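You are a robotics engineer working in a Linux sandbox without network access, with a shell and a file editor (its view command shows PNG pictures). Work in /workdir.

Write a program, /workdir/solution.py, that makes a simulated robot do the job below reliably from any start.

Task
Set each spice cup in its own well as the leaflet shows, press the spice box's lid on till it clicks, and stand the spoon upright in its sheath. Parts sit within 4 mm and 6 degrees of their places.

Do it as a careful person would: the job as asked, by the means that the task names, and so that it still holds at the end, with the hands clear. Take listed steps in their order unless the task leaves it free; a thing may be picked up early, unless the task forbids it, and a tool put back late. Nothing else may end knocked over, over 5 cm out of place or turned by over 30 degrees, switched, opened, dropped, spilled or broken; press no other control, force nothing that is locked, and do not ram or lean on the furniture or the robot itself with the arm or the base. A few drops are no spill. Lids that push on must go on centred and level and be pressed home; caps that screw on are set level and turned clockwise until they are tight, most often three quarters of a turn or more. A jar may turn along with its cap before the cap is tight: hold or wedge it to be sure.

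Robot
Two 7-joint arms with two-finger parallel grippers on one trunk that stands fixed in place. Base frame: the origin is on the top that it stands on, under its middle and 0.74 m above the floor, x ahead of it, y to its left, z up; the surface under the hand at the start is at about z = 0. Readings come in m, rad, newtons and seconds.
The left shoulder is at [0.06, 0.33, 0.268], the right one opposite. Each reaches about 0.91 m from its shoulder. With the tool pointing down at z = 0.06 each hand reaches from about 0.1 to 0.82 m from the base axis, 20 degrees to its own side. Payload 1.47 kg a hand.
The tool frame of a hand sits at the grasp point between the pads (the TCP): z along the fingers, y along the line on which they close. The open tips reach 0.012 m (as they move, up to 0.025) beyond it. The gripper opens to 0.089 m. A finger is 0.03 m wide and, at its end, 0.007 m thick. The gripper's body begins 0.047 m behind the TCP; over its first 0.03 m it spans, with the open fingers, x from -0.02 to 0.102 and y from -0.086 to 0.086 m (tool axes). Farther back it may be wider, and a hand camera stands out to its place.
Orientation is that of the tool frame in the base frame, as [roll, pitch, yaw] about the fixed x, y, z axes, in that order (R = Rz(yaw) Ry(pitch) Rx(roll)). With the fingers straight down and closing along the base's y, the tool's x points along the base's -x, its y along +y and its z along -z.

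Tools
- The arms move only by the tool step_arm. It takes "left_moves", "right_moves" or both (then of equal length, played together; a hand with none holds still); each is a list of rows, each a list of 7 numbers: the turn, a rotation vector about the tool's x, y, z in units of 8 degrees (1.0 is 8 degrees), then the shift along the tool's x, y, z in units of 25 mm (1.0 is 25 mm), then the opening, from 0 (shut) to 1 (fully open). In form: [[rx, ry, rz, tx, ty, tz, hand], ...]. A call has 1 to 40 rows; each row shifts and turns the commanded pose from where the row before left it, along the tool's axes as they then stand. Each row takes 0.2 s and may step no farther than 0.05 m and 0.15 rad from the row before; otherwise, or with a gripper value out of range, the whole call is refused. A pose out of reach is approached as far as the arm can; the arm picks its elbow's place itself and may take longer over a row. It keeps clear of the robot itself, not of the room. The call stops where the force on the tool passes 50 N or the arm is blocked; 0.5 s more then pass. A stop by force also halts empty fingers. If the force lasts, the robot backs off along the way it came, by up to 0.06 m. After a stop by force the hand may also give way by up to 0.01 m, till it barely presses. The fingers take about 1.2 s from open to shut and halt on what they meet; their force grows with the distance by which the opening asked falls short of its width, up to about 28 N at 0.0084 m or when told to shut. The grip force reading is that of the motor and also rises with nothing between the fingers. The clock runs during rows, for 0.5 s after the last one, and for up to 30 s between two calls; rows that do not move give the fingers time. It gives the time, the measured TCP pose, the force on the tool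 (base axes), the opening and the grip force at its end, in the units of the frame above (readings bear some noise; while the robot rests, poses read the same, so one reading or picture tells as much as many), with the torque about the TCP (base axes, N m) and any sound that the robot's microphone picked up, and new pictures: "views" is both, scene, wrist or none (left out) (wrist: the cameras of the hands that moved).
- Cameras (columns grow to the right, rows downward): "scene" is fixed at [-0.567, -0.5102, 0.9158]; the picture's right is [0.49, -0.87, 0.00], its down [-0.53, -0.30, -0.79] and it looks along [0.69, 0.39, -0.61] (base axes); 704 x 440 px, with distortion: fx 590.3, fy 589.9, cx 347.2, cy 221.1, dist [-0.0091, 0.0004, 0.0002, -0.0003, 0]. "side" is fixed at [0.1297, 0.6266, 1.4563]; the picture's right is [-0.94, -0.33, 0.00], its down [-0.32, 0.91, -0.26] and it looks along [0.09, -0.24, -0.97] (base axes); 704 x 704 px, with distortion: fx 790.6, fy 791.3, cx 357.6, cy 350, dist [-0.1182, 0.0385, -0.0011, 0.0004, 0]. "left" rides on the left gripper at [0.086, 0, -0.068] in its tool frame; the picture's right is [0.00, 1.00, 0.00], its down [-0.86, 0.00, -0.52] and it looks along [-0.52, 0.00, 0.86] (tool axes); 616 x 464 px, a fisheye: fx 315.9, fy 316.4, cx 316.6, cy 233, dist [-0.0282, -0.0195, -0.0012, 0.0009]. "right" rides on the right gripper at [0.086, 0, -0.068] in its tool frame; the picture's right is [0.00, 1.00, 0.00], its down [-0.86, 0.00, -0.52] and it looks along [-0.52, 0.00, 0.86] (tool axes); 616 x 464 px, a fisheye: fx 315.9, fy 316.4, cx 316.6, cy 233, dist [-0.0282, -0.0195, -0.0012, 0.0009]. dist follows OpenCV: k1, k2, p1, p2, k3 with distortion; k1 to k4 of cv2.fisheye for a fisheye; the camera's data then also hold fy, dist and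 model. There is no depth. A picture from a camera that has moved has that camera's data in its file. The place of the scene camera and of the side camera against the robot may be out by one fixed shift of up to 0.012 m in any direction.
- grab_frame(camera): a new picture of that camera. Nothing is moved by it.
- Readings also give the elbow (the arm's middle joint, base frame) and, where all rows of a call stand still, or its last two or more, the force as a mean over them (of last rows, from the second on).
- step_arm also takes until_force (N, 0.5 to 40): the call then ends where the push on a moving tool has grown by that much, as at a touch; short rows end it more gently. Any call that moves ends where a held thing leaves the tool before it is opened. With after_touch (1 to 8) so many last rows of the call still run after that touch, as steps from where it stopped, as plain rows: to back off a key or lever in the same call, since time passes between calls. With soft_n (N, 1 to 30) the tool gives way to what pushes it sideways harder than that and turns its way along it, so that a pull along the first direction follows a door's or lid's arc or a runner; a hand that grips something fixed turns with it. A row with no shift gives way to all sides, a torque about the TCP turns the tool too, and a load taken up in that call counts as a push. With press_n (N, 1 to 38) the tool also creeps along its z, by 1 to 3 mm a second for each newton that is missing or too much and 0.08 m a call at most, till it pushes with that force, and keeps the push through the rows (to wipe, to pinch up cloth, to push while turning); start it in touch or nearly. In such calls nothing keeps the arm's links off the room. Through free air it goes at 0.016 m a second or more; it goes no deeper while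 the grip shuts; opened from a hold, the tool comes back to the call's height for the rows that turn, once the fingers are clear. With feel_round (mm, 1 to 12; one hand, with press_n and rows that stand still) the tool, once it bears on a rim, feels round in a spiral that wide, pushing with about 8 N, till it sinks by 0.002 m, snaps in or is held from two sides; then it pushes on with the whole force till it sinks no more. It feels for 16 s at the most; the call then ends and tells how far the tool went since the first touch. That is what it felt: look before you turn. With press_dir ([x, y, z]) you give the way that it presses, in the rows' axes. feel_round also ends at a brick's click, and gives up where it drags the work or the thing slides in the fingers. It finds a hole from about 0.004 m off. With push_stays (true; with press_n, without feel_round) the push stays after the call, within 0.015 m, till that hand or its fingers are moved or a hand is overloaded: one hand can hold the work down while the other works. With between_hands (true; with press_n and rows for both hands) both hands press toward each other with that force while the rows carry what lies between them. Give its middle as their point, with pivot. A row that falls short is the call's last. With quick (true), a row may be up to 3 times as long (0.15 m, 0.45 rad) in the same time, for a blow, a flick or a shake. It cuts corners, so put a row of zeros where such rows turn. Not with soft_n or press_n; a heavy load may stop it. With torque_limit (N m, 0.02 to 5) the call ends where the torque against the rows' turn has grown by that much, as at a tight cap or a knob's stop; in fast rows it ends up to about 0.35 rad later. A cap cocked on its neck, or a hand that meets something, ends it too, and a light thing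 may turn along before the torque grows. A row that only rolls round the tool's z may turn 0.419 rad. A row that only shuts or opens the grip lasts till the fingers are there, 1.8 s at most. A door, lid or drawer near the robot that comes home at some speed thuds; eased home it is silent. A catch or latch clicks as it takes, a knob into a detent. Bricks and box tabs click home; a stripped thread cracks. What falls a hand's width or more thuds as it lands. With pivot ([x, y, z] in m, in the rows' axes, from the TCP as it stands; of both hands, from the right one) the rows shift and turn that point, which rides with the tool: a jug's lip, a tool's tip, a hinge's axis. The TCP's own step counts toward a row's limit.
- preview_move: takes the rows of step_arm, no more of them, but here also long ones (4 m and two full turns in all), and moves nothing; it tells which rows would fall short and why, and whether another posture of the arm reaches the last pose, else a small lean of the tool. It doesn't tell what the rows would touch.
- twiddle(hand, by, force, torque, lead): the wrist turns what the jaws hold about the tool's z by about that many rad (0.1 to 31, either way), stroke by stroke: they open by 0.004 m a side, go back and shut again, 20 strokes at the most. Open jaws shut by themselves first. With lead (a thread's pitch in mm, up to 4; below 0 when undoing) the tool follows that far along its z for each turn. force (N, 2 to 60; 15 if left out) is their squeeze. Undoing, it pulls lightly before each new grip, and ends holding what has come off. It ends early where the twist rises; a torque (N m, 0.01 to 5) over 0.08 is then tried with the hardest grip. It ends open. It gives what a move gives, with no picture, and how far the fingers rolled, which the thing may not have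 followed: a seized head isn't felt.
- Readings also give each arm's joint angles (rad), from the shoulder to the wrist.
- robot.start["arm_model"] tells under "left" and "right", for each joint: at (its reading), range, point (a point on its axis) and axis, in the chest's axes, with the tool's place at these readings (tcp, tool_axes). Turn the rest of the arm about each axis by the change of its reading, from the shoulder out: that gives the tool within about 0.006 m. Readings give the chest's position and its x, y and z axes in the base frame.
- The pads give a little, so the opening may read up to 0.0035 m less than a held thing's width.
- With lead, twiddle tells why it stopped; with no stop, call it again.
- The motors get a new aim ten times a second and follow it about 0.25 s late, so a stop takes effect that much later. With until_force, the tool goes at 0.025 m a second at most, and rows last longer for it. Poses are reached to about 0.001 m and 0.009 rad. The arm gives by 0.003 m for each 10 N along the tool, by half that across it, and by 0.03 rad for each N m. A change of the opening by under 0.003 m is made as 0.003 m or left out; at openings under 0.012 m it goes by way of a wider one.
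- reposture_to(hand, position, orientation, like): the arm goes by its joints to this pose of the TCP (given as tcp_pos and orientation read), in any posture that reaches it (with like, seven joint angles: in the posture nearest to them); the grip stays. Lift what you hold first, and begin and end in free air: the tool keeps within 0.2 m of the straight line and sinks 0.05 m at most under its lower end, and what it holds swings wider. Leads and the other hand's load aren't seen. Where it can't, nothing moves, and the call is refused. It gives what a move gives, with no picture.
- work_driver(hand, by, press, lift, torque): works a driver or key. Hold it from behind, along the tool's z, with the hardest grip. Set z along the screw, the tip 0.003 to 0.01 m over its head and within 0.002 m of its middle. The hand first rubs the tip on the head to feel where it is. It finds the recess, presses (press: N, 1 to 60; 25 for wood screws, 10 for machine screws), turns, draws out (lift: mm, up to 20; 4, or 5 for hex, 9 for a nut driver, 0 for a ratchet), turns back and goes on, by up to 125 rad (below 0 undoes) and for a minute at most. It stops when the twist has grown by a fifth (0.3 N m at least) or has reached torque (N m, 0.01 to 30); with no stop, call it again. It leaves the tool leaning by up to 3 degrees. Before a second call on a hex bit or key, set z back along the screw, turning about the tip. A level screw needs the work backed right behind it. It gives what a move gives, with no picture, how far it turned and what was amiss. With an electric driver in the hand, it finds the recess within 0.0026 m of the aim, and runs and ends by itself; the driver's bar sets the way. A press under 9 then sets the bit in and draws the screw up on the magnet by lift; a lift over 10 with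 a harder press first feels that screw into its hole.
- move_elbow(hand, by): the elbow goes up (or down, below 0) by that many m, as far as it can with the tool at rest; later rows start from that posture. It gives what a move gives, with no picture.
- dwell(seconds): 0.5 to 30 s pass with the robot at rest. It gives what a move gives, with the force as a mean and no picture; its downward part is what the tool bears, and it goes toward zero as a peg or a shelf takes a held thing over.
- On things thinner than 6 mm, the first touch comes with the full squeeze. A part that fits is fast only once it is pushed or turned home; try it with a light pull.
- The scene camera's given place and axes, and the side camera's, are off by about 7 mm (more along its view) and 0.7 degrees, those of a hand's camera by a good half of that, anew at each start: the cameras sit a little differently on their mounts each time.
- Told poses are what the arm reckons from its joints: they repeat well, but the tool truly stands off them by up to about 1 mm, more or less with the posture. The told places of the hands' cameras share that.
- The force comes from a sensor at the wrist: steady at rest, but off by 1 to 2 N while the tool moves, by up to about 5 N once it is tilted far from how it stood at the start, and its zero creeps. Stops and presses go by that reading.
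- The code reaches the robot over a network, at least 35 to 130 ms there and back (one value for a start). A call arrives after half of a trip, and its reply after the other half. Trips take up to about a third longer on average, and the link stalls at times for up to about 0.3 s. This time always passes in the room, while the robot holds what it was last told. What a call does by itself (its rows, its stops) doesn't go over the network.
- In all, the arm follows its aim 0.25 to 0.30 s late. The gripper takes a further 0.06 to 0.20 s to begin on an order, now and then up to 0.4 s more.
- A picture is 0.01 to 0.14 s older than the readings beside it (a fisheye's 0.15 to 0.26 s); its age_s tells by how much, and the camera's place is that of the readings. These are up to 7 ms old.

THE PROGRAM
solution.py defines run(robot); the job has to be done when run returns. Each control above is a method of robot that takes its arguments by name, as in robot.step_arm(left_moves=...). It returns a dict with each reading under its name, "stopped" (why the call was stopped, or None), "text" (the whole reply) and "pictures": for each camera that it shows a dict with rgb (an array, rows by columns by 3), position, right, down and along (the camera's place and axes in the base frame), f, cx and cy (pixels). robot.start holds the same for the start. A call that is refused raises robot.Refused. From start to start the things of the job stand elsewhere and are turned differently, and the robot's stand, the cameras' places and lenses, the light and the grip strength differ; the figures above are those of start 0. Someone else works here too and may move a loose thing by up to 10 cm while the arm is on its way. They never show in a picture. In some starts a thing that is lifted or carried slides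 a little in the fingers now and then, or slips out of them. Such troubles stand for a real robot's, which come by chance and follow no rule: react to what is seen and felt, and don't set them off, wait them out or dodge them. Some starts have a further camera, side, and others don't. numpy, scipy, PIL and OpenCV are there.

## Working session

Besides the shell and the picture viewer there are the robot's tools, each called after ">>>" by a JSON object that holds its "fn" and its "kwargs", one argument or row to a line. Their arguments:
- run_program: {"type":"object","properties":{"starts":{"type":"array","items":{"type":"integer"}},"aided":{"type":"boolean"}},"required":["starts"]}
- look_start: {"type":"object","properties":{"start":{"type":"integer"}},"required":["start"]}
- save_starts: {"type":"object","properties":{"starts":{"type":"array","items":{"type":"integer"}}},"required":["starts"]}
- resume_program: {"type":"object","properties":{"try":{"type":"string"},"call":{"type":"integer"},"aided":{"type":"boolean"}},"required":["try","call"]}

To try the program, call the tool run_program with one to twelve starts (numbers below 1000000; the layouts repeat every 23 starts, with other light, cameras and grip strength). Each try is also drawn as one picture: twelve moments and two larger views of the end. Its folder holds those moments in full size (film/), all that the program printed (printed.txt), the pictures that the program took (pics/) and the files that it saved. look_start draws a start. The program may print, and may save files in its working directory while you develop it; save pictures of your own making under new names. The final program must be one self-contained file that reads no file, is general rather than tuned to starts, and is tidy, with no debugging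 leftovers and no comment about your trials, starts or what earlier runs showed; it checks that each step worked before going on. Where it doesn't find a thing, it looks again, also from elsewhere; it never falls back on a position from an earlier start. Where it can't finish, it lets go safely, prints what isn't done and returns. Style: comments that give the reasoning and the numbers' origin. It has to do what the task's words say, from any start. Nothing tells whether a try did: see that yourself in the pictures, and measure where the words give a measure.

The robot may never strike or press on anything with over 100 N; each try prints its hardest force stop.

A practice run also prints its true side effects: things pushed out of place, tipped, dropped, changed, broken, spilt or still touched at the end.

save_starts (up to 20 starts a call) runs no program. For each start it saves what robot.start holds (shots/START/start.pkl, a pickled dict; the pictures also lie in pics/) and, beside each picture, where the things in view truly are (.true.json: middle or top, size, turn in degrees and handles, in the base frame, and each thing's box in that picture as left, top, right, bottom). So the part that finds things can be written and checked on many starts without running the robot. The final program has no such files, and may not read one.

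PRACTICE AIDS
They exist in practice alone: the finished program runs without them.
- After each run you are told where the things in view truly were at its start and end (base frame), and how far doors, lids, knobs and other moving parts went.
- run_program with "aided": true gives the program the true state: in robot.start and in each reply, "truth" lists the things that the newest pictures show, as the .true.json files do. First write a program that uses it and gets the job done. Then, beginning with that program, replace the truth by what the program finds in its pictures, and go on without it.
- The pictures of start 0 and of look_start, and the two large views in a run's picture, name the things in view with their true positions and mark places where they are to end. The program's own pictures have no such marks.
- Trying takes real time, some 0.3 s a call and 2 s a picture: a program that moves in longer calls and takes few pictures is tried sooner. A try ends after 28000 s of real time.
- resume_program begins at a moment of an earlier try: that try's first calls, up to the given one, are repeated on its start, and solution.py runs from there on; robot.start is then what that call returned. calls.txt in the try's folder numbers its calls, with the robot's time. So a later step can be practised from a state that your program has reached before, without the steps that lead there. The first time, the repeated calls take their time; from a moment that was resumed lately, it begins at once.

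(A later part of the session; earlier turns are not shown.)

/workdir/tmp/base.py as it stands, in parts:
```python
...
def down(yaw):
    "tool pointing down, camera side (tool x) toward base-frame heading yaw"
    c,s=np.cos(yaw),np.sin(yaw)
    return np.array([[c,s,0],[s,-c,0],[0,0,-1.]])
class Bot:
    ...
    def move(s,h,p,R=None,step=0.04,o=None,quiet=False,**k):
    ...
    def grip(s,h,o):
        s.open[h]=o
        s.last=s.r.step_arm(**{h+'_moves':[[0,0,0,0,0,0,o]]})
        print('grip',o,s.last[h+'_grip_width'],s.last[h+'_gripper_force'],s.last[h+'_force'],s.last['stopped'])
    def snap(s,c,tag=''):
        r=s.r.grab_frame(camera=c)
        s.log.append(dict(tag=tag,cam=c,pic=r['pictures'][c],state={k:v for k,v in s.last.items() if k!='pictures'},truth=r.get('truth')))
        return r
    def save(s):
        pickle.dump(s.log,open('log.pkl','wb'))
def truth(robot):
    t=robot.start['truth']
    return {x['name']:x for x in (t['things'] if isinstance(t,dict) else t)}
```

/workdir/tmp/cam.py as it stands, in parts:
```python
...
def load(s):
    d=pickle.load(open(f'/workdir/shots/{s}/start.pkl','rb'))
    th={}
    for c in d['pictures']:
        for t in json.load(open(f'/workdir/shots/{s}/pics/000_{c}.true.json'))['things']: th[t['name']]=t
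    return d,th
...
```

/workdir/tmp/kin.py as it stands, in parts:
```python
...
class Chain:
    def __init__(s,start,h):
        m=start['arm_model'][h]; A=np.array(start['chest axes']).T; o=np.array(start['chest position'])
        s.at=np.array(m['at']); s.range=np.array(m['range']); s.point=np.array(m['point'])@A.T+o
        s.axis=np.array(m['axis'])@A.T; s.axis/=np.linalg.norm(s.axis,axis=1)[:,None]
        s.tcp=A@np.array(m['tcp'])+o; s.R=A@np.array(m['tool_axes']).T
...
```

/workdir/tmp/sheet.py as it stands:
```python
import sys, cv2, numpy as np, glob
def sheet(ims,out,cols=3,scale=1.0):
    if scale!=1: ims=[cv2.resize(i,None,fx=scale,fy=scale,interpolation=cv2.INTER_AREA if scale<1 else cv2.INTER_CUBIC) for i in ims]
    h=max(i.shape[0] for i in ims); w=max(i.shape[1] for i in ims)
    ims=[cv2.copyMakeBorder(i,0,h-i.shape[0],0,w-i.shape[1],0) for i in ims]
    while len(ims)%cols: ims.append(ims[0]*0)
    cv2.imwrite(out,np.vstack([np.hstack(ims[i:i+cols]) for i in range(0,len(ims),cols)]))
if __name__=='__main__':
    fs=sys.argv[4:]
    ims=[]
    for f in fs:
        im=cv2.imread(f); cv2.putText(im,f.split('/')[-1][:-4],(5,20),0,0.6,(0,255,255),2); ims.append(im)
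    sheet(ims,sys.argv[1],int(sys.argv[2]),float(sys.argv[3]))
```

>>> {"fn": "run_program", "kwargs": {
  "starts": [0],
  "aided": true
}}

```text
start 0: the program ran to its end; ended at 14 s after 50 calls; force stops 0; side effects: none; picture: runs/004_start0/film.png
truly, at the start (base frame, m): spice box middle [0.392, 0.109, 0.02], turned 142.0 degrees; salt cup middle [0.242, 0.343, 0.021], turned -137.0 degrees; turmeric cup middle [0.089, -0.164, 0.021], turned 105.0 degrees; chilli cup middle [0.12, 0.004, 0.021], turned 160.0 degrees; cardamom cup middle [0.532, 0.589, 0.021], turned -73.0 degrees; mustard seed cup middle [0.045, 0.154, 0.021], turned -125.0 degrees; coriander cup middle [0.25, 0.012, 0.021], turned -38.0 degrees; cumin cup middle [0.167, 0.301, 0.021], turned 143.0 degrees; spice spoon middle [0.474, 0.497, 0.055], turned -118.0 degrees; spice box lid middle [0.598, 0.287, 0.027], turned -136.0 degrees; spoon stand middle [0.474, 0.497, 0.014], turned -118.0 degrees; leaflet middle [0.593, -0.042, 0.133], turned -135.0 degrees
truly, at the end (base frame, m): spice box middle [0.392, 0.109, 0.02], turned 142.0 degrees; salt cup middle [0.242, 0.343, 0.021], turned -137.0 degrees; turmeric cup middle [0.089, -0.164, 0.021], turned 105.0 degrees; chilli cup middle [0.12, 0.004, 0.021], turned 160.0 degrees; cardamom cup middle [0.532, 0.589, 0.021], turned -73.0 degrees; mustard seed cup middle [0.045, 0.154, 0.021], turned -125.0 degrees; coriander cup middle [0.25, 0.012, 0.021], turned -38.0 degrees; cumin cup middle [0.167, 0.301, 0.021], turned 143.0 degrees; spice spoon middle [0.474, 0.497, 0.055], turned -118.0 degrees; spice box lid middle [0.598, 0.287, 0.027], turned -136.0 degrees; spoon stand middle [0.474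, 0.497, 0.014], turned -118.0 degrees; leaflet middle [0.593, -0.042, 0.133], turned -135.0 degrees
from here)
R [0.15, 0.27] 0 right hand would fall short: row 1, 2 (row 1: the arm would meet the other arm; short by 0.125 m and 0.227 rad; no clear posture reaches the last pose from here)
R [0.15, 0.27] -0.8 right hand would fall short: row 1, 2 (row 1: the arm would meet the other arm; short by 0.11 m and 0.401 rad; no clear posture reaches the last pose from here; it does with the tool turned by [0.0, 0.524, 0.0] rad about the base axes)
R [0.15, 0.27] 0.8 right hand would fall short: row 1, 2 (row 1: the arm would meet the other arm; short by 0.145 m and 0.0 rad; no clear posture reaches the last pose from here)
R [0.1, 0.21] 0 right hand would fall short: row 1, 2 (row 1: the arm would meet the other arm; short by 0.11 m and 0.209 rad; no clear posture reaches the last pose from here; it does with the tool turned by [0.524, 0.0, 0.0] rad about the base axes)
R [0.1, 0.21] -0.8 right hand would fall short: row 1, 2 (row 1: the arm would meet the other arm; short by 0.076 m and 0.279 rad; no clear posture reaches the last pose from here; it does with the tool turned by [0.192, 0.175, 0.0] rad about the base axes)
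R [0.1, 0.21] 0.8 right hand would fall short: row 1, 2 (row 1: the arm would meet the other arm; short by 0.077 m and 0.0 rad; no clear posture reaches the last pose from here; it does with the tool turned by [0.262, 0.0, 0.0] rad about the base axes)
R [0.045, 0.154] 0 right hand would fall short: row 1, 2 (row 1: the arm would meet the other arm; short by 0.032 m and 0.07 rad; no clear posture reaches the last pose from here; it does with the tool turned by [0.262, 0.0, 0.0] rad about the base axes)
R [0.045, 0.154] -0.8 right hand would fall short: row 1, 2 (row 1: the arm would meet the other arm; short by 0.018 m and 0.07 rad; no clear posture reaches the last pose from here; it does with the tool turned by [0.175, -0.192, 0.0] rad about the base axes)
R [0.045, 0.154] 0.8 right hand would fall short: row 1, 2 (row 1: the arm would meet the other arm; short by 0.038 m and 0.0 rad; no clear posture reaches the last pose from here; it does with the tool turned by [0.175, 0.192, 0.0] rad about the base axes)
R [0.08, 0.05] 0 every row is in reach
R [0.08, 0.05] -0.8 right hand would fall short: row 2 (row 2: the arm would meet the robot's body; short by 0.013 m and 0.0 rad; no clear posture reaches the last pose from here; it does with the tool turned by [-0.175, 0.192, 0.0] rad about the base axes)
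R [0.08, 0.05] 0.8 every row is in reach
```

```bash
cd /workdir; sed -e 's/hand would fall short//; s/the arm would meet//; s/no clear posture reaches the last pose from here/NONE/; s/it does with the tool turned by/ok if/; s/rad about the base axes//' runs/004_start0/printed.txt | grep -E "^(L|R|left|right_j|right_tcp|time)" | grep -v -E "force|torque|grip|orient" | cut -c1-190 | head -48
```

```text
time: 5.9
left_tcp_pos: [0.4421, 0.4534, 0.2944]
left_joint angles: [-0.667, -0.276, 0.312, 2.119, 0.087, 1.286, 2.752]
left_elbow: [0.045, 0.298, 0.5641]
right_tcp_pos: [0.2699, -0.1202, 0.3296]
right_joint angles: [0.757, -0.621, 0.023, 2.302, 0.009, 1.464, -0.009]
time: 9.8
left_tcp_pos: [0.3598, 0.3299, 0.2505]
left_joint angles: [-0.18, -0.62, 0.152, 2.52, 0.089, 1.232, -0.08]
left_elbow: [-0.0639, 0.2991, 0.5369]
right_tcp_pos: [0.27, -0.1204, 0.3298]
right_joint angles: [0.757, -0.623, 0.021, 2.302, 0.009, 1.463, -0.01]
L 0.2 0 0 every row is in reach
L 0.2 1.57 0 every row is in reach
L 0.2 -1.57 0 every row is in reach
L 0.2 0 0.2 left : row 2 (row 2: joint 2, 4 at its end (1 is at the shoulder); short by 0.051 m and 0.0 rad; another posture of the arm reaches the last pose)
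L 0.2 0 0.35 left : row 1, 2 (row 1:  the robot's body; short by 0.025 m and 0.052 rad; another posture of the arm reaches the last pose)
L 0.2 0 0.5 left : row 1, 2 (row 1: joint 4 at its end (1 is at the shoulder); short by 0.043 m and 0.14 rad; NONE; ok if [-0.157, 0.192, -0.087] )
L 0.17 0 0 every row is in reach
L 0.17 1.57 0 every row is in reach
L 0.17 -1.57 0 every row is in reach
L 0.17 0 0.2 left : row 2 (row 2: joint 2, 4 at its end (1 is at the shoulder); short by 0.087 m and 0.0 rad; another posture of the arm reaches the last pose)
L 0.17 0 0.35 left : row 1, 2 (row 1: joint 2, 4 at its end (1 is at the shoulder); short by 0.023 m and 0.052 rad; NONE; ok if [-0.175, 0.192, -0.07] )
L 0.17 0 0.5 left : row 1, 2 (row 1:  the robot's body; short by 0.053 m and 0.157 rad; NONE; ok if [0.0, 0.262, 0.0] )
L 0.15 0 0 left : row 2 (row 2: joint 2, 4 at its end (1 is at the shoulder); short by 0.035 m and 0.0 rad; another posture of the arm reaches the last pose)
L 0.15 1.57 0 left : row 1, 2 (row 1:  the robot's body; short by 0.004 m and 0.035 rad; NONE; ok if [0.0, 0.262, 0.0] )
L 0.15 -1.57 0 left : row 1, 2 (row 1:  the robot's body; short by 0.006 m and 0.052 rad; NONE; ok if [-0.192, 0.192, 0.0] )
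L 0.15 0 0.2 left : row 1, 2 (row 1: joint 2, 4 at its end (1 is at the shoulder); short by 0.009 m and 0.017 rad; NONE; ok if [0.262, 0.0, 0.052] )
L 0.15 0 0.35 left : row 1, 2 (row 1:  the robot's body; short by 0.045 m and 0.087 rad; NONE; ok if [-0.175, 0.192, -0.07] )
L 0.15 0 0.5 left : row 1, 2 (row 1: joint 4 at its end (1 is at the shoulder); short by 0.064 m and 0.175 rad; NONE; ok if [-0.332, 0.367, -0.175] )
L 0.13 0 0 left : row 2 (row 2: joint 2, 4 at its end (1 is at the shoulder); short by 0.061 m and 0.0 rad; another posture of the arm reaches the last pose)
L 0.13 1.57 0 left : row 1, 2 (row 1:  the robot's body; short by 0.022 m and 0.175 rad; NONE)
L 0.13 -1.57 0 left : row 1, 2 (row 1:  the robot's body; short by 0.024 m and 0.175 rad; NONE)
L 0.13 0 0.2 left : row 1, 2 (row 1:  the robot's body; short by 0.034 m and 0.035 rad; NONE; ok if [-0.175, 0.192, -0.035] )
L 0.13 0 0.35 left : row 1, 2 (row 1:  the robot's body; short by 0.056 m and 0.087 rad; NONE; ok if [-0.349, 0.367, -0.122] )
L 0.13 0 0.5 left : row 1, 2 (row 1:  the robot's body; short by 0.07 m and 0.175 rad; NONE; ok if [0.0, 0.524, 0.0] )
L 0.11 0 0 left : row 1, 2 (row 1:  the robot's body; short by 0.017 m and 0.0 rad; NONE; ok if [0.0, 0.262, 0.0] )
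L 0.11 1.57 0 left : row 1, 2 (row 1:  the robot's body; short by 0.038 m and 0.262 rad; NONE)
L 0.11 -1.57 0 left : row 1, 2 (row 1:  the robot's body; short by 0.039 m and 0.279 rad; NONE)
L 0.11 0 0.2 left : row 1, 2 (row 1:  the robot's body; short by 0.044 m and 0.035 rad; NONE; ok if [0.0, 0.524, 0.0] )
L 0.11 0 0.35 left : row 1, 2 (row 1:  the robot's body; short by 0.062 m and 0.105 rad; NONE)
L 0.11 0 0.5 left : row 1, 2 (row 1:  the robot's body; short by 0.082 m and 0.192 rad; NONE)
left -> [0.3  0.55 0.3 ] err mm [ 0.6  0.7 -1.1] rot [ 0.002 -0.002 -0.001] J [-0.56, -0.527, -0.143, 2.321, -0.073, 1.346, 0.133] el [-0.031, 0.2819, 0.5471] F [0.0, 0.0, 0.2] w 0.0887 None
R [0.167, 0.301] 0 right : row 1, 2 (row 1:  the other arm; short by 0.109 m and 0.175 rad; NONE; ok if [0.0, 0.262, 0.0] )
R [0.167, 0.301] -0.8 right : row 1, 2 (row 1:  the other arm; short by 0.125 m and 0.419 rad; NONE)
R [0.167, 0.301] 0.8 right : row 1, 2 (row 1:  the other arm; short by 0.164 m and 0.0 rad; NONE)
R [0.15, 0.27] 0 right : row 1, 2 (row 1:  the other arm; short by 0.125 m and 0.227 rad; NONE)
R [0.15, 0.27] -0.8 right : row 1, 2 (row 1:  the other arm; short by 0.11 m and 0.401 rad; NONE; ok if [0.0, 0.524, 0.0] )
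```

```bash
cd /workdir; cat > tmp/e3.py <<'E'
def eul(R): return [float(x) for x in Rot.from_matrix(R).as_euler('xyz')]
def run(robot):
    b=Bot(robot); T=truth(robot); h='left'
    def tr(*names):
        r=robot.grab_frame(camera='side')
        for t in r['truth']:
            if t['name'] in names: print('   TRUE',t['name'],t['centre'],t.get('yaw'),t.get('tilt'),t.get('foot_top_z'),t.get('size'))
    def still(n=2):
        b.last=robot.step_arm(left_moves=[[0,0,0,0,0,0,b.open[h]]]*n); print('   still',b.last['left_tcp_pos'],b.last['left_orientation'],b.last['left_force'],b.last['left_grip_width'])
    b.last=robot.reposture_to(hand=h,position=[0.38,0.40,0.25],orientation=eul(down(0.2)),like=[-0.2,-0.3,0,2.2,0,1.2,0])
    b.move(h,[0.37,0.42,0.06],down(0.28)); still(); still()
    for o in (1,0.75,0.6,0.25,0.0):
        b.grip(h,o); b.move(h,[0.37,0.42,0.032],quiet=True)
        b.move(h,[0.37,0.42,0.0],step=0.002,until_force=3); 
        b.move(h,[0.37,0.42,0.05],quiet=True); still(1); b.snap(h,f'open{o}')
    B=T['spice box']; yaw=np.radians(B['yaw']); c=np.array(B['centre'][:2])-0.0148*np.array([np.cos(yaw),np.sin(yaw)])
    cup=T['cardamom cup']['centre']
    b.move(h,[0.37,0.42,0.16],o=0.85,quiet=True)
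    b.move(h,[*cup[:2],0.16],down(0.5)); b.move(h,[*cup[:2],0.09]); still(1); b.snap(h,'hover')
    b.move(h,[*cup[:2],0.05],step=0.01); still(1); b.snap(h,'pregrasp')
    b.grip(h,0); still(1); b.snap(h,'held0')
    b.move(h,[*cup[:2],0.16]); still(3); b.snap(h,'held'); tr('cardamom cup')
    w=c+0.065*np.array([np.cos(yaw+2*np.pi/3),np.sin(yaw+2*np.pi/3)])
    b.move(h,[*w,0.16],down(-0.7)); b.move(h,[*w,0.09]); still(2); b.snap(h,'overwell'); tr('cardamom cup')
    b.move(h,[*w,0.04],step=0.003,until_force=4); still(1); print(b.last['text']); b.snap(h,'seated')
    b.grip(h,0.64); still(1); b.snap(h,'released')
    b.move(h,[*w,0.13]); still(1); b.snap(h,'after'); tr('cardamom cup','spice box'); print('well',w)
    # lid
    L=T['spice box lid']['centre']
    b.move(h,[*L[:2],0.13],down(0.6),o=0.6); still(1); b.snap(h,'lidhover')
    b.move(h,[*L[:2],0.06],step=0.01); b.move(h,[*L[:2],0.04],step=0.002,until_force=3)
    z=b.last['left_tcp_pos'][2]; b.move(h,[*L[:2],z+0.006]); b.snap(h,'lidpre')
    b.grip(h,0); b.move(h,[*L[:2],0.13]); still(3); b.snap(h,'lidheld'); tr('spice box lid')
    b.move(h,[*c,0.13],down(-0.3)); b.move(h,[*c,0.11]); still(2); b.snap(h,'lidover'); tr('spice box lid')
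    b.move(h,[*c,0.06],step=0.003,until_force=4); print(b.last['text'][-200:]); still(1); b.snap(h,'lidtouch'); tr('spice box lid')
    for f in (8,14,20,26,32,38):
        b.last=robot.step_arm(left_moves=[[0,0,0,0,0,0,0]]*8,press_n=f,push_stays=True); print(f,b.last['left_tcp_pos'],b.last['left_force'],{k:v for k,v in b.last.items() if not k.startswith(('left_','right_','chest','text','pictures','truth'))})
    tr('spice box lid','spice box')
    b.grip(h,0.6); b.move(h,[*c,0.16]); still(1); b.snap(h,'lidon'); tr('spice box lid','spice box')
    # spoon
    S=T['spice spoon']; sy=np.radians(S['yaw'])+np.pi
    b.move(h,[*S['centre'][:2],0.16],down(sy),o=0.5); still(1); b.snap(h,'spoonhover')
    b.move(h,[*S['centre'][:2],0.085],step=0.01,until_force=4); still(1); b.snap(h,'spoonpre')
    b.grip(h,0); still(1); tr('spice spoon'); b.snap(h,'spoonheld0')
    b.move(h,[*S['centre'][:2],0.18],step=0.01); still(2); b.snap(h,'spoonheld'); tr('spice spoon')
    s=c+0.122*np.array([np.cos(yaw),np.sin(yaw)])
    b.move(h,[*s,0.18],down(-0.9)); b.move(h,[*s,0.13]); still(2); b.snap(h,'spoonover'); tr('spice spoon')
    b.move(h,[*s,0.07],step=0.003,until_force=3); print(b.last['text'][-200:]); tr('spice spoon')
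    b.grip(h,0.4); b.move(h,[*s,0.17],step=0.01); still(2); b.snap(h,'spoonin'); tr('spice spoon','spice box'); print('sheath',s)
    b.save()
E
cat tmp/base.py tmp/e3.py > solution.py
```

```text
(no output)
```

>>> {"fn": "run_program", "kwargs": {
  "starts": [0],
  "aided": true
}}

```text
start 0: the program ran to its end; ended at 129 s after 123 calls; force stops 0; side effects: none; picture: runs/005_start0/film.png
truly, at the start (base frame, m): spice box middle [0.392, 0.109, 0.02], turned 142.0 degrees; salt cup middle [0.242, 0.343, 0.021], turned -137.0 degrees; turmeric cup middle [0.089, -0.164, 0.021], turned 105.0 degrees; chilli cup middle [0.12, 0.004, 0.021], turned 160.0 degrees; cardamom cup middle [0.532, 0.589, 0.021], turned -73.0 degrees; mustard seed cup middle [0.045, 0.154, 0.021], turned -125.0 degrees; coriander cup middle [0.25, 0.012, 0.021], turned -38.0 degrees; cumin cup middle [0.167, 0.301, 0.021], turned 143.0 degrees; spice spoon middle [0.474, 0.497, 0.055], turned -118.0 degrees; spice box lid middle [0.598, 0.287, 0.027], turned -136.0 degrees; spoon stand middle [0.474, 0.497, 0.014], turned -118.0 degrees; leaflet middle [0.593, -0.042, 0.133], turned -135.0 degrees
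truly, at the end (base frame, m): spice box middle [0.392, 0.109, 0.02], turned 142.0 degrees; salt cup middle [0.242, 0.343, 0.021], turned -137.0 degrees; turmeric cup middle [0.089, -0.164, 0.021], turned 105.0 degrees; chilli cup middle [0.12, 0.004, 0.021], turned 160.0 degrees; cardamom cup middle [0.396, 0.036, 0.025], turned -142.0 degrees; mustard seed cup middle [0.045, 0.154, 0.021], turned -125.0 degrees; coriander cup middle [0.25, 0.012, 0.021], turned -38.0 degrees; cumin cup middle [0.167, 0.301, 0.021], turned 143.0 degrees; spice spoon middle [0.308, 0.175, 0.055], turned 129.0 degrees; spice box lid middle [0.404, 0.1, 0.049], turned 173.0 degrees; leaflet middle [0.593, -0.042, 0.133], turned -135.0 degrees; spoon stand middle [0.474, 0.497, 0.014], turned -118.0 degrees
 0.] J [-0.248, 0.15, -0.136, 2.316, 0.035, 0.675, 0.667] el [0.1499, 0.3601, 0.5499] F [0.1, -0.2, 0.1] w 0.0443 None t 107.1
   still [0.4741, 0.4974, 0.0853] [3.139, 0.0, 1.078] [0.0, -0.1, 0.4] 0.0443
grip 0 0.0096 28.0 [0.2, -0.4, 0.2] None
   still [0.4741, 0.4974, 0.0853] [3.139, 0.0, 1.078] [0.2, -0.2, 0.3] 0.0096
   TRUE spice spoon [0.474, 0.497, 0.055] -118.0 0 [0.004, 0.105] [0.019, 0.01, 0.101]
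left -> [0.474 0.497 0.18 ] err mm [-0.8  0.3  0.2] rot [0. 0. 0.] J [-0.243, -0.024, -0.143, 2.213, -0.002, 0.951, 0.695] el [0.102, 0.3479, 0.562] F [0.0, -0.1, -0.3] w 0.0096 None t 113.1
   still [0.4732, 0.4974, 0.1798] [3.14, 0.0, 1.078] [-0.1, -0.2, 0.0] 0.0096
   TRUE spice spoon [0.473, 0.497, 0.15] -118.0 0 [0.099, 0.2] [0.019, 0.01, 0.101]
left -> [0.3075 0.175  0.18  ] err mm [ 0.7 -1.  -0.2] rot [ 0.001 -0.    -0.006] J [0.426, -0.576, 0.131, 2.702, 0.082, 1.014, -0.401] el [-0.0479, 0.3721, 0.542] F [0.1, 0.2, 0.2] w 0.0096 None t 118.0
left -> [0.3075 0.175  0.13  ] err mm [0.4 0.5 0.7] rot [0.001 0.    0.008] J [0.426, -0.483, 0.138, 2.793, 0.086, 0.829, -0.412] el [-0.0248, 0.3609, 0.552] F [0.2, -0.1, 0.2] w 0.0096 None t 119.0
   still [0.3078, 0.1755, 0.1306] [3.141, 0.0, -0.902] [0.0, -0.2, 0.1] 0.0096
   TRUE spice spoon [0.308, 0.176, 0.1] 129.0 0 [0.049, 0.15] [0.019, 0.01, 0.101]
left -> [0.3075 0.175  0.07  ] err mm [ 0.6  0.2 14.9] rot [ 0.002  0.002 -0.   ] J [0.422, -0.347, 0.152, 2.85, 0.086, 0.634, -0.405] el [0.01, 0.3439, 0.5611] F [0.7, -0.4, 0.5] w 0.0096 stopped in row 18 (left hand): the force on the tool changed by as much as was asked; the commanded pose now lies on the row's line, as far along as the tool got t 124.2
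.0], [0.0, 1.0, 0.0], [0.0, 0.0, 1.0]]
stopped in row 18 (left hand): the force on the tool changed by as much as was asked; the commanded pose now lies on the row's line, as far along as the tool got
   TRUE spice spoon [0.308, 0.175, 0.055] 129.0 0 [0.004, 0.105] [0.019, 0.01, 0.101]
grip 0.4 0.0357 0.0 [0.1, -0.1, 0.2] None
left -> [0.3075 0.175  0.17  ] err mm [-0.3  0.1  0.8] rot [ 0.    -0.    -0.001] J [0.428, -0.571, 0.129, 2.724, 0.082, 0.983, -0.41] el [-0.047, 0.3712, 0.5428] F [0.0, -0.2, 0.0] w 0.0357 None t 127.8
   still [0.3073, 0.175, 0.1706] [-3.14, -0.002, -0.902] [-0.2, -0.3, 0.1] 0.0357
   TRUE spice box [0.392, 0.109, 0.02] 142.0 0 [0.0, 0.04] [0.235, 0.206, 0.04]
   TRUE spice spoon [0.308, 0.175, 0.055] 129.0 0 [0.004, 0.105] [0.019, 0.01, 0.101]
sheath [0.30752525 0.17499891]
```

```bash
cd /workdir; sed -E 's/ J \[[^]]*\] el \[[^]]*\]//; s/\(left hand\): the force on the tool changed by as much as was asked.*got//' runs/005_start0/printed.txt | grep -v -E "^(right_|chest|left_[eotj]|time)" | cut -c1-260 | head -100
```

```text
left -> [0.37 0.42 0.06] err mm [-1.5  0.   0.3] rot [-0.    -0.009 -0.003] F [-0.2, -0.1, 0.4] w 0.0887 None t 5.5
   still [0.3684, 0.4199, 0.0606] [-3.142, 0.005, 0.283] [-0.2, 0.1, 0.1] 0.0887
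   still [0.3685, 0.4199, 0.0606] [-3.142, 0.005, 0.283] [0.2, 0.0, 0.2] 0.0887
grip 1 0.0887 0.1 [-0.1, 0.0, 0.2] None
left -> [0.37 0.42 0.  ] err mm [ 0.4  0.  12.5] rot [0.    0.002 0.   ] F [-0.3, 0.0, 0.5] w 0.0887 stopped in row 12  t 12.1
   still [0.3699, 0.4198, 0.0496] [-3.142, 0.005, 0.283] [0.0, 0.0, 0.3] 0.0887
grip 0.75 0.0667 0.0 [0.1, 0.0, 0.1] None
left -> [0.37 0.42 0.  ] err mm [-0.3  0.  19.6] rot [-0.     0.002 -0.002] F [-0.1, -0.1, 0.5] w 0.0667 stopped in row 8  t 18.3
   still [0.3699, 0.4199, 0.0499] [3.141, 0.005, 0.283] [0.1, -0.1, -0.2] 0.0667
grip 0.6 0.0527 0.1 [0.0, -0.1, -0.2] None
left -> [0.37 0.42 0.  ] err mm [-0.1 -0.3 22.6] rot [-0.     0.002  0.   ] F [-0.1, -0.1, 0.5] w 0.0527 stopped in row 7  t 24.1
   still [0.3695, 0.4204, 0.0498] [3.141, 0.005, 0.283] [-0.2, 0.0, -0.1] 0.0527
grip 0.25 0.022 0.0 [0.0, -0.3, 0.0] None
left -> [0.37 0.42 0.  ] err mm [ 0.6 -0.1 25.1] rot [-0.001  0.002 -0.002] F [0.1, -0.2, 0.2] w 0.022 stopped in row 5  t 29.5
   still [0.3696, 0.4201, 0.0503] [3.141, 0.005, 0.283] [0.0, -0.1, 0.1] 0.022
grip 0.0 0.0 22.1 [-0.1, -0.1, 0.1] None
left -> [0.37 0.42 0.  ] err mm [ 0.3 -0.4 24.3] rot [-0.001  0.002  0.   ] F [0.1, -0.2, 0.2] w 0.0 stopped in row 6  t 34.9
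   still [0.3698, 0.4203, 0.0498] [3.141, 0.005, 0.283] [0.0, -0.1, 0.0] 0.0
left -> [0.532 0.589 0.16 ] err mm [-0.5  0.6 -1.2] rot [-0.004 -0.004  0.001] F [0.2, 0.0, 0.2] w 0.0753 None t 39.7
left -> [0.532 0.589 0.09 ] err mm [ 0.7 -0.6 -0.2] rot [ 0.002 -0.     0.   ] F [0.0, 0.3, 0.3] w 0.0753 None t 40.7
   still [0.5325, 0.5883, 0.0901] [3.14, 0.004, 0.499] [-0.1, 0.0, 0.2] 0.0753
left -> [0.532 0.589 0.05 ] err mm [-0.2  0.3 -0.2] rot [-0.002  0.    -0.   ] F [0.3, -0.3, 0.1] w 0.0753 None t 43.1
   still [0.5316, 0.5893, 0.0498] [3.14, 0.004, 0.499] [0.0, -0.2, -0.1] 0.0753
grip 0 0.0505 27.3 [0.0, -0.2, 0.2] None
   still [0.5317, 0.5893, 0.05] [3.14, 0.004, 0.499] [0.0, -0.1, 0.1] 0.0505
left -> [0.532 0.589 0.16 ] err mm [ 0.  -0.5  0.3] rot [0. 0. 0.] F [-0.1, -0.1, -0.4] w 0.0505 None t 48.1
   still [0.5318, 0.5885, 0.1598] [3.14, 0.004, 0.499] [-0.1, -0.1, -0.7] 0.0505
   TRUE cardamom cup [0.532, 0.588, 0.131] -73.0 0 [0.11, 0.152] [0.052, 0.051, 0.042]
left -> [0.3946 0.0355 0.16  ] err mm [ 1.3 -0.3 -1.8] rot [ 0.002 -0.    -0.005] F [0.1, -0.2, -0.6] w 0.0505 None t 53.2
left -> [0.3946 0.0355 0.09  ] err mm [ 0.2 -0.2  0. ] rot [0. 0. 0.] F [0.1, 0.1, -0.7] w 0.0505 None t 54.2
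   still [0.3948, 0.0357, 0.0901] [-3.14, 0.0, -0.693] [0.1, -0.3, -0.4] 0.0505
   TRUE cardamom cup [0.395, 0.035, 0.061] -141.0 0 [0.04, 0.082] [0.052, 0.051, 0.042]
left -> [0.3946 0.0355 0.04  ] err mm [ 0.8  0.4 14.1] rot [-0.001  0.    -0.   ] F [-0.4, 0.0, 0.3] w 0.0505 stopped in row 15  t 58.8
   still [0.3954, 0.0359, 0.0541] [-3.14, 0.0, -0.693] [-0.1, -0.1, 0.2] 0.0505
left_force: [-0.1, -0.1, 0.2]
left_mean force: [-0.05, -0.06, 0.17]
left_grip_width: 0.0505
left_gripper_force: 26.9
left joints allow a turn about the tool's z of: [3.84, -3.142]
grip 0.64 0.0564 0.1 [0.0, -0.2, 0.0] None
   still [0.3954, 0.0359, 0.0541] [-3.14, 0.0, -0.693] [0.0, -0.2, 0.0] 0.0564
left -> [0.3946 0.0355 0.13  ] err mm [-1.  -0.2 -0.4] rot [0. 0. 0.] F [0.2, 0.1, -0.2] w 0.0564 None t 62.7
   still [0.3939, 0.035, 0.1295] [3.142, 0.0, -0.693] [0.0, 0.1, 0.1] 0.0564
   TRUE spice box [0.392, 0.109, 0.02] 142.0 0 [0.0, 0.04] [0.235, 0.206, 0.04]
   TRUE cardamom cup [0.395, 0.036, 0.025] -142.0 0 [0.004, 0.046] [0.052, 0.051, 0.042]
well [0.39461631 0.03552079]
left -> [0.598 0.287 0.13 ] err mm [ 1.4 -0.1  1.2] rot [0.004 0.002 0.005] F [0.1, -0.2, 0.0] w 0.0536 None t 66.2
   still [0.5989, 0.2864, 0.1313] [-3.138, -0.004, 0.593] [0.2, -0.1, 0.0] 0.0536
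left -> [0.598 0.287 0.06 ] err mm [ 0.  -0.6 -0.7] rot [0. 0. 0.] F [0.1, 0.0, 0.3] w 0.0536 None t 69.3
left -> [0.598 0.287 0.04 ] err mm [ 0.4 -0.7 13.8] rot [-0.002  0.     0.   ] F [-0.3, 0.2, 0.9] w 0.0536 stopped in row 6  t 71.0
left -> [0.598  0.287  0.0598] err mm [-0.2  0.4 -0.2] rot [ 0.002 -0.    -0.   ] F [0.1, 0.0, 0.2] w 0.0536 None t 71.8
grip 0 0.0276 27.9 [-0.2, 0.0, 0.1] None
left -> [0.598 0.287 0.13 ] err mm [-1.1  0.3 -0.7] rot [0. 0. 0.] F [0.1, -0.2, -1.7] w 0.0276 None t 74.2
   still [0.5974, 0.2875, 0.1295] [-3.138, -0.004, 0.593] [0.1, -0.1, -1.7] 0.0276
   TRUE spice box lid [0.597, 0.288, 0.097] -136.0 0 [0.07, 0.124] [0.21, 0.21, 0.054]
left -> [0.4037 0.0999 0.13  ] err mm [ 1.  -1.   0.3] rot [-0.002  0.004 -0.002] F [-0.1, -0.2, -1.7] w 0.0276 None t 77.8
left -> [0.4037 0.0999 0.11  ] err mm [0.2 0.2 0.5] rot [ 0.     0.    -0.002] F [-0.2, 0.0, -1.6] w 0.0276 None t 78.5
   still [0.4038, 0.1002, 0.1108] [3.14, -0.004, -0.296] [-0.3, -0.1, -1.7] 0.0276
   TRUE spice box lid [0.404, 0.1, 0.078] 173.0 0 [0.05, 0.105] [0.21, 0.21, 0.054]
left -> [0.4037 0.0999 0.06  ] err mm [ 0.1  0.5 23.6] rot [ 0.001 -0.002 -0.   ] F [-0.1, -0.3, -1.6] w 0.0276 stopped in row 11  t 82.4
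.0], [0.0, 1.0, 0.0], [0.0, 0.0, 1.0]]
stopped in row 11 
   still [0.404, 0.1003, 0.0837] [3.14, -0.004, -0.296] [0.1, -0.2, -1.7] 0.0276
   TRUE spice box lid [0.404, 0.1, 0.051] 173.0 0 [0.023, 0.078] [0.21, 0.21, 0.054]
8 [0.4042, 0.0998, 0.0833] [-1.1, 0.6, 5.7] {'stopped': None, 'time': 85.5, "left joints allow a turn about the tool's z of": [3.316, -2.618]}
14 [0.4045, 0.0997, 0.0832] [-4.9, 2.0, 12.9] {'stopped': None, 'time': 87.7, "left joints allow a turn about the tool's z of": [3.316, -2.618]}
20 [0.4041, 0.1002, 0.082] [-8.8, 5.3, 19.0] {'stopped': None, 'time': 89.9, "left joints allow a turn about the tool's z of": [3.316, -2.793], 'heard': 'snap'}
26 [0.4043, 0.0998, 0.0812] [-9.6, 5.0, 22.7] {'stopped': None, 'time': 92.1, "left joints allow a turn about the tool's z of": [4.014, -2.793]}
32 [0.4055, 0.0995, 0.0785] [-10.8, 7.7, 28.9] {'stopped': None, 'time': 94.3, "left joints allow a turn about the tool's z of": [3.491, -2.793]}
38 [0.4055, 0.0994, 0.0785] [-13.8, 9.9, 36.1] {'stopped': None, 'time': 96.5, "left joints allow a turn about the tool's z of": [3.491, -2.793]}
   TRUE spice box [0.392, 0.109, 0.02] 142.0 0 [0.0, 0.04] [0.235, 0.206, 0.04]
   TRUE spice box lid [0.404, 0.1, 0.049] 173.0 0 [0.022, 0.076] [0.21, 0.21, 0.054]
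grip 0.6 0.058 5.7 [-3.9, 2.5, 14.6] None
left -> [0.4037 0.0999 0.16  ] err mm [ -1.5  -0.2 -38.6] rot [-0.002 -0.003 -0.   ] F [0.0, -0.1, 0.0] w 0.0536 stopped in row 3 (left hand): the held thing left the tool; the commanded pose is now the measured one t 98.9
   still [0.4023, 0.0998, 0.1212] [3.134, 0.0, -0.295] [-0.2, 0.0, 0.0] 0.0533
   TRUE spice box [0.392, 0.109, 0.02] 142.0 0 [0.0, 0.04] [0.235, 0.206, 0.04]
   TRUE spice box lid [0.404, 0.1, 0.049] 173.0 0 [0.022, 0.076] [0.21, 0.21, 0.054]
left -> [0.474 0.497 0.16 ] err mm [0.  0.9 0.5] rot [-0.002 -0.     0.004] F [0.0, -0.1, 0.0] w 0.0443 None t 102.6
   still [0.4744, 0.4967, 0.1606] [3.14, 0.0, 1.078] [-0.2, -0.1, 0.0] 0.0443
left -> [0.474 0.497 0.085] err mm [0.  0.3 0. ] rot [0. 0. 0.] F [0.1, -0.2, 0.1] w 0.0443 None t 107.1
   still [0.4741, 0.4974, 0.0853] [3.139, 0.0, 1.078] [0.0, -0.1, 0.4] 0.0443
grip 0 0.0096 28.0 [0.2, -0.4, 0.2] None
   still [0.4741, 0.4974, 0.0853] [3.139, 0.0, 1.078] [0.2, -0.2, 0.3] 0.0096
   TRUE spice spoon [0.474, 0.497, 0.055] -118.0 0 [0.004, 0.105] [0.019, 0.01, 0.101]
left -> [0.474 0.497 0.18 ] err mm [-0.8  0.3  0.2] rot [0. 0. 0.] F [0.0, -0.1, -0.3] w 0.0096 None t 113.1
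   still [0.4732, 0.4974, 0.1798] [3.14, 0.0, 1.078] [-0.1, -0.2, 0.0] 0.0096
   TRUE spice spoon [0.473, 0.497, 0.15] -118.0 0 [0.099, 0.2] [0.019, 0.01, 0.101]
left -> [0.3075 0.175  0.18  ] err mm [ 0.7 -1.  -0.2] rot [ 0.001 -0.    -0.006] F [0.1, 0.2, 0.2] w 0.0096 None t 118.0
left -> [0.3075 0.175  0.13  ] err mm [0.4 0.5 0.7] rot [0.001 0.    0.008] F [0.2, -0.1, 0.2] w 0.0096 None t 119.0
   still [0.3078, 0.1755, 0.1306] [3.141, 0.0, -0.902] [0.0, -0.2, 0.1] 0.0096
   TRUE spice spoon [0.308, 0.176, 0.1] 129.0 0 [0.049, 0.15] [0.019, 0.01, 0.101]
left -> [0.3075 0.175  0.07  ] err mm [ 0.6  0.2 14.9] rot [ 0.002  0.002 -0.   ] F [0.7, -0.4, 0.5] w 0.0096 stopped in row 18  t 124.2
.0], [0.0, 1.0, 0.0], [0.0, 0.0, 1.0]]
stopped in row 18 
   TRUE spice spoon [0.308, 0.175, 0.055] 129.0 0 [0.004, 0.105] [0.019, 0.01, 0.101]
grip 0.4 0.0357 0.0 [0.1, -0.1, 0.2] None
left -> [0.3075 0.175  0.17  ] err mm [-0.3  0.1  0.8] rot [ 0.    -0.    -0.001] F [0.0, -0.2, 0.0] w 0.0357 None t 127.8
   still [0.3073, 0.175, 0.1706] [-3.14, -0.002, -0.902] [-0.2, -0.3, 0.1] 0.0357
   TRUE spice box [0.392, 0.109, 0.02] 142.0 0 [0.0, 0.04] [0.235, 0.206, 0.04]
   TRUE spice spoon [0.308, 0.175, 0.055] 129.0 0 [0.004, 0.105] [0.019, 0.01, 0.101]
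```

```bash
cd /workdir/tmp; cat > showlog.py <<'E'
import sys,pickle,cv2
from sheet import sheet
L=pickle.load(open(sys.argv[1]+'/log.pkl','rb')); tags=sys.argv[4:]
ims=[]
for i,l in enumerate(L):
    if l['tag'] in tags or str(i) in tags or not tags:
        im=l['pic']['rgb'][:,:,::-1].copy(); cv2.putText(im,f"{i} {l['tag']}",(5,25),0,0.8,(0,255,255),2); ims.append(im)
sheet(ims,'/workdir/tmp/a.png',int(sys.argv[2]),float(sys.argv[3]))
E
python3 showlog.py ../runs/005_start0 4 0.7 hover pregrasp held overwell released after lidhover lidheld lidover lidon spoonhover spoonpre spoonheld spoonover spoonin open0.0
```

```text
(no output)
```

View /workdir/tmp/a.png

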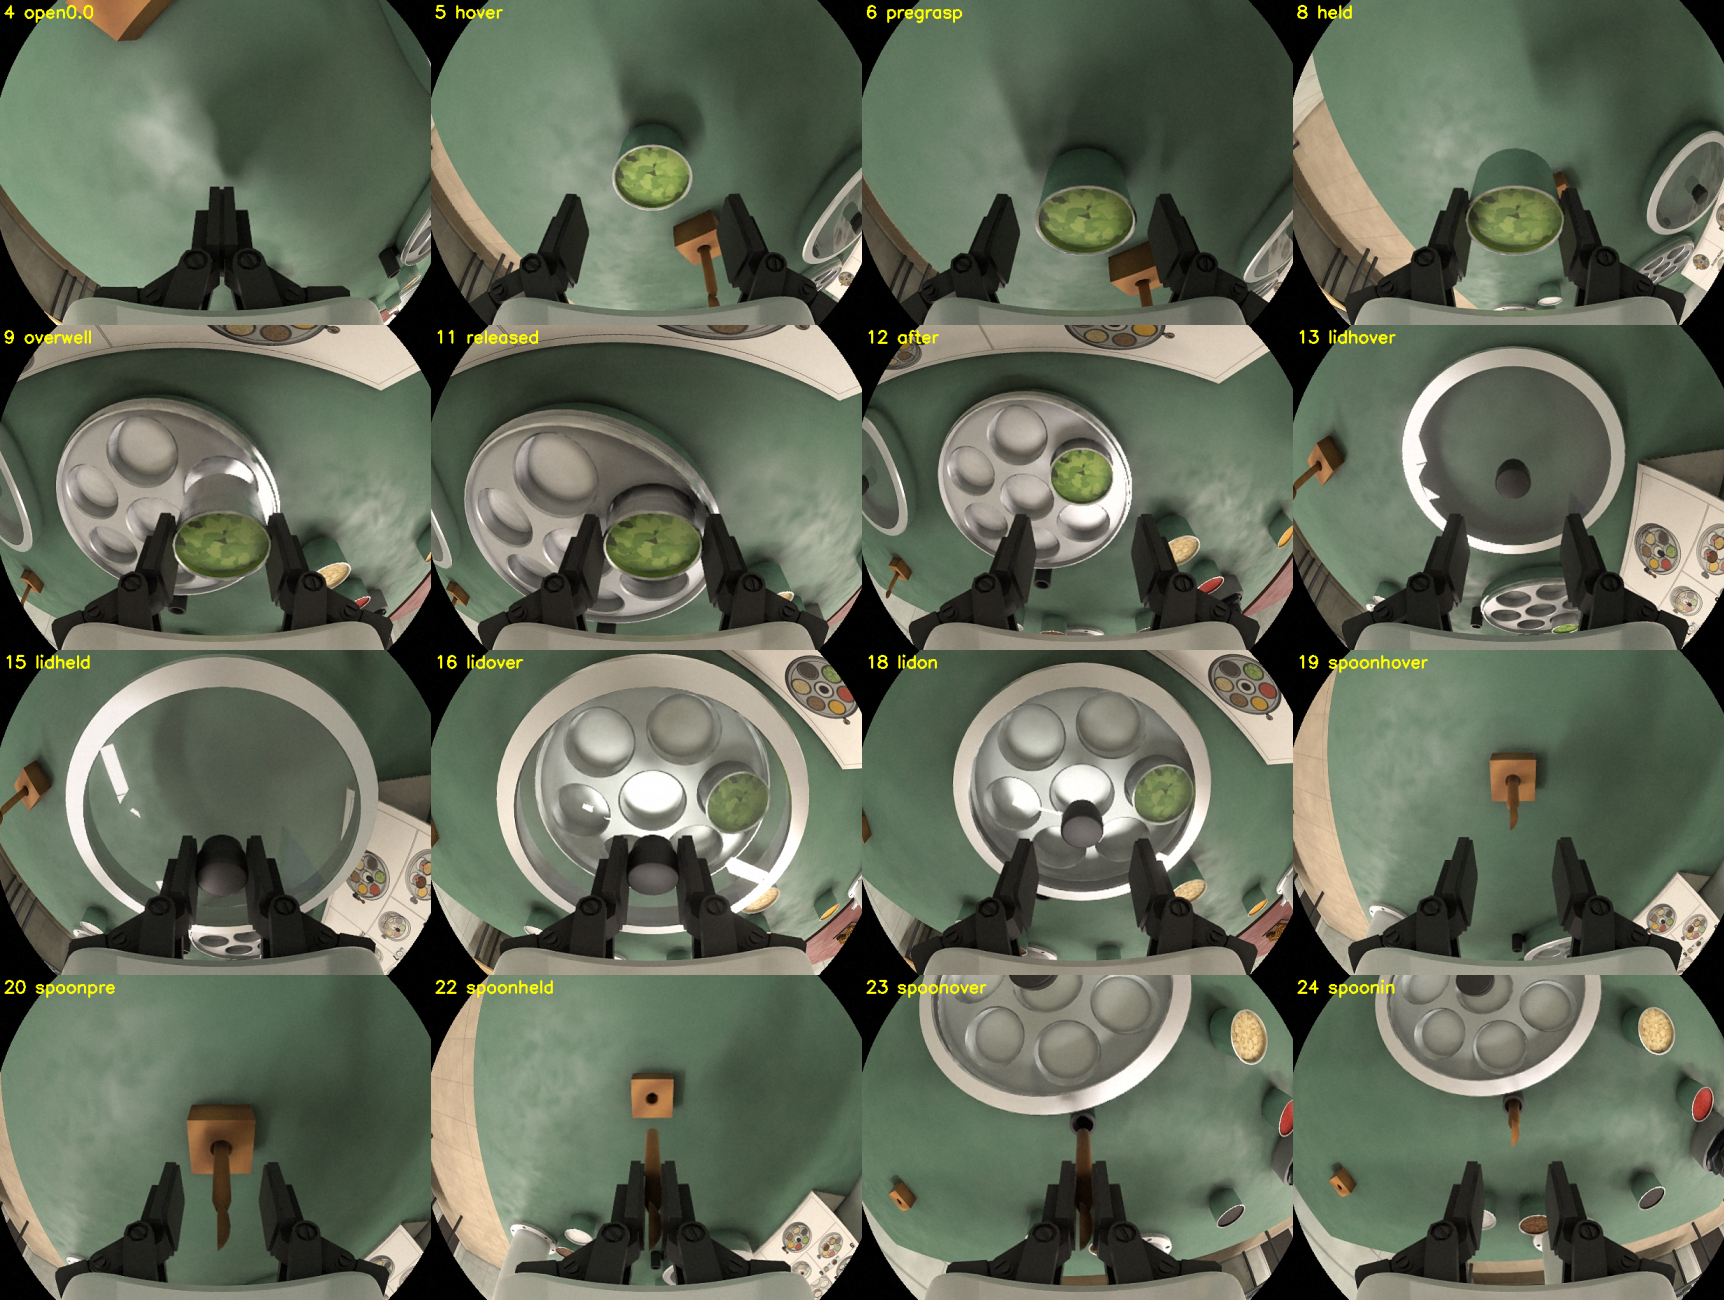

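```bash
mkdir -p /workdir/src; cd /workdir; cat > tmp/mot.py <<'E'
import numpy as np, cv2, pickle
from collections import namedtuple
from scipy.spatial.transform import Rotation
Pose = namedtuple('Pose', 'x y z yaw lean', defaults=[0.0])
def unit(a): return np.stack([np.cos(a), np.sin(a)], -1)
def wrap(a): return (a + np.pi) % (2*np.pi) - np.pi
def tool_axes(yaw, lean):
    c, s = np.cos(yaw), np.sin(yaw)
    return np.array([[c, s, 0], [s, -c, 0], [0, 0, -1.]]) @ Rotation.from_rotvec([0, -lean, 0]).as_matrix()
class Arm:
    def __init__(s, robot, name, log):
        s.robot, s.name, s.log = robot, name, log
        s.reply = robot.start; s.opening = 1.0
        m = robot.start['arm_model'][name]
        s.shoulder = np.array(m['point'][0]) + robot.start['chest position']
        s.sign = -np.sign(m['axis'][0][2])
    def read(s, k): return s.reply[f'{s.name}_{k}']
    @property
    def tcp(s): return np.array(s.read('tcp_pos'))
    @property
    def axes(s): return Rotation.from_euler('xyz', s.read('orientation')).as_matrix()
    def polar(s, p):
        d = np.array(p[:2]) - s.shoulder[:2]; h = np.arctan2(d[1], d[0])
        return np.array([h, np.hypot(*d), p[2], wrap(p[3]-h), p[4]])
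    def at(s, h, r, z, twist=0, lean=0):
        return Pose(*(s.shoulder[:2] + r*unit(h)), z, h+twist, lean)
    @property
    def pose(s):
        R = s.axes
        return Pose(*s.tcp, np.arctan2(R[0,1], -R[1,1]), np.arcsin(-R[2,0]))
    def arc(s, goal, step=0.04):
        a, b = s.polar(s.pose), s.polar(goal)
        j7 = s.sign*s.read('joint angles')[6]; a[3] = j7 + wrap(a[3]-j7)
        d = b-a
        length = np.sqrt((d[0]*max(a[1], b[1]))**2 + d[1]**2 + d[2]**2)
        n = int(np.ceil(max(1, length/step, np.hypot(d[0]+d[3], d[4])/0.13)))
        return [s.at(*(a + d*t)) for t in np.arange(1, n+1)/n]
    def rows(s, poses):
        p, R = s.tcp, s.axes; out = []
        for g in poses:
            q, Q = np.array(g[:3]), tool_axes(g.yaw, g.lean)
            out.append([*(Rotation.from_matrix(R.T@Q).as_rotvec()/np.radians(8)), *(R.T@(q-p)/0.025), s.opening]); p, R = q, Q
        return np.array(out).tolist()
    def go(s, goal, step=0.04):
        rows = s.rows(s.arc(goal, step))
        for i in range(0, len(rows), 40):
            s.reply = s.robot.step_arm(**{s.name+'_moves': rows[i:i+40]})
        print(s.name, np.round(goal,3), 'err', np.round((s.tcp-goal[:3])*1e3,1), 'J', s.read('joint angles'), 'el', s.read('elbow'), s.reply['stopped'])
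    def posture(s, g):
        h, r, z, tw, lean = s.polar(g)
        lean *= np.cos(tw)
        wr = r + 0.247*np.sin(lean) - 0.076*np.cos(lean); wz = z + 0.247*np.cos(lean) + 0.076*np.sin(lean) - s.shoulder[2]
        d = np.hypot(wr, wz); a, b = np.hypot(0.293, 0.0525), np.hypot(0.3425, 0.0775)
        A = np.arccos(np.clip((a*a+d*d-b*b)/(2*a*d), -1, 1)); B = np.arccos(np.clip((a*a+b*b-d*d)/(2*a*b), -1, 1))
        oa, ob = np.arctan2(0.0525, 0.293), np.arctan2(0.0775, 0.3425)
        j2 = np.pi/2 - np.arctan2(wz, wr) - A - oa; j4 = np.pi - B + oa + ob
        return [-s.sign*h, j2, 0, j4, 0, np.pi - j2 - j4 + lean, s.sign*tw]
    def square_up(s):
        g = s.pose; q = s.posture(g)
        s.reply = s.robot.reposture_to(hand=s.name, position=list(s.read('tcp_pos')), orientation=list(s.read('orientation')), like=[float(x) for x in q])
        print('  square', np.round(q,3), s.read('joint angles'), s.reply['time'])
    def look(s, tag):
        s.reply = s.robot.step_arm(**{s.name+'_moves': [[0]*6+[s.opening]]}, views='wrist')
        s.log.append(dict(tag=tag, cam=s.name, pic=s.reply['pictures'][s.name], state={k:v for k,v in s.reply.items() if k not in ('pictures','truth')}, truth=s.reply.get('truth')))
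E
cat > tmp/e4.py <<'E'
def run(robot):
    log=[]; L,R=Arm(robot,'left',log),Arm(robot,'right',log); D=np.radians
    T={t['name']:t for t in robot.start['truth']}
    def upd():
        for t in log[-1]['truth']: T[t['name']]=t
    for a in (R,L):
        a.go(a.pose._replace(z=max(0.33,a.pose.z)))
        a.go(a.at(D(30),0.28,0.34)); a.square_up()
    for a,ps in ((R,[(50,0.42),(80,0.36)]),(L,[(30,0.48),(-5,0.5),(-45,0.4)])):
        for h,r in ps:
            a.go(a.at(D(h),r,0.33,0,D(-16))); a.look('survey'); upd()
        B=T['spice box']; c=np.array(B['centre'][:2])-0.0148*unit(D(B['yaw']))
        hd=a.polar([*c,0,0,0])[0]
        a.go(Pose(*c,0.25,hd))
        for tw,z in ((0,0.2),(80,0.15),(-80,0.15)):
            a.go(Pose(*(c+0.0*unit(hd+D(tw))),z,hd+D(tw))); a.look('box'); upd()
        a.square_up()
        cups=[t for n,t in T.items() if 'cup' in n and (t['centre'][1]>0)==(a is L) and a.polar([*t['centre'],0,0])[1]>0.22 and np.hypot(*t['centre'][:2])>0.17 and t['centre'][0]-t['centre'][1]<0.36]
        for t in cups[:3]:
            hd=a.polar([*t['centre'],0,0])[0]
            a.go(Pose(*t['centre'][:2],0.15,hd+0.3*a.sign*0)); a.look('cup '+t['name']); upd()
        if a is L:
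            t=T['spice box lid']; hd=a.polar([*t['centre'],0,0])[0]
            a.go(Pose(*t['centre'][:2],0.16,hd+0.8)); a.look('lid'); upd()
            t=T['spice spoon']; hd=a.polar([*t['centre'],0,0])[0]
            for tw in (45,-45):
                a.go(Pose(*t['centre'][:2],0.16,hd+D(tw))); a.look('spoon'); upd()
        a.go(a.pose._replace(z=0.22))
        a.go(a.at(D(30),0.28,0.34))
    pickle.dump(log,open('log.pkl','wb'))
E
cat tmp/mot.py tmp/e4.py > solution.py
```

```text
(no output)
```

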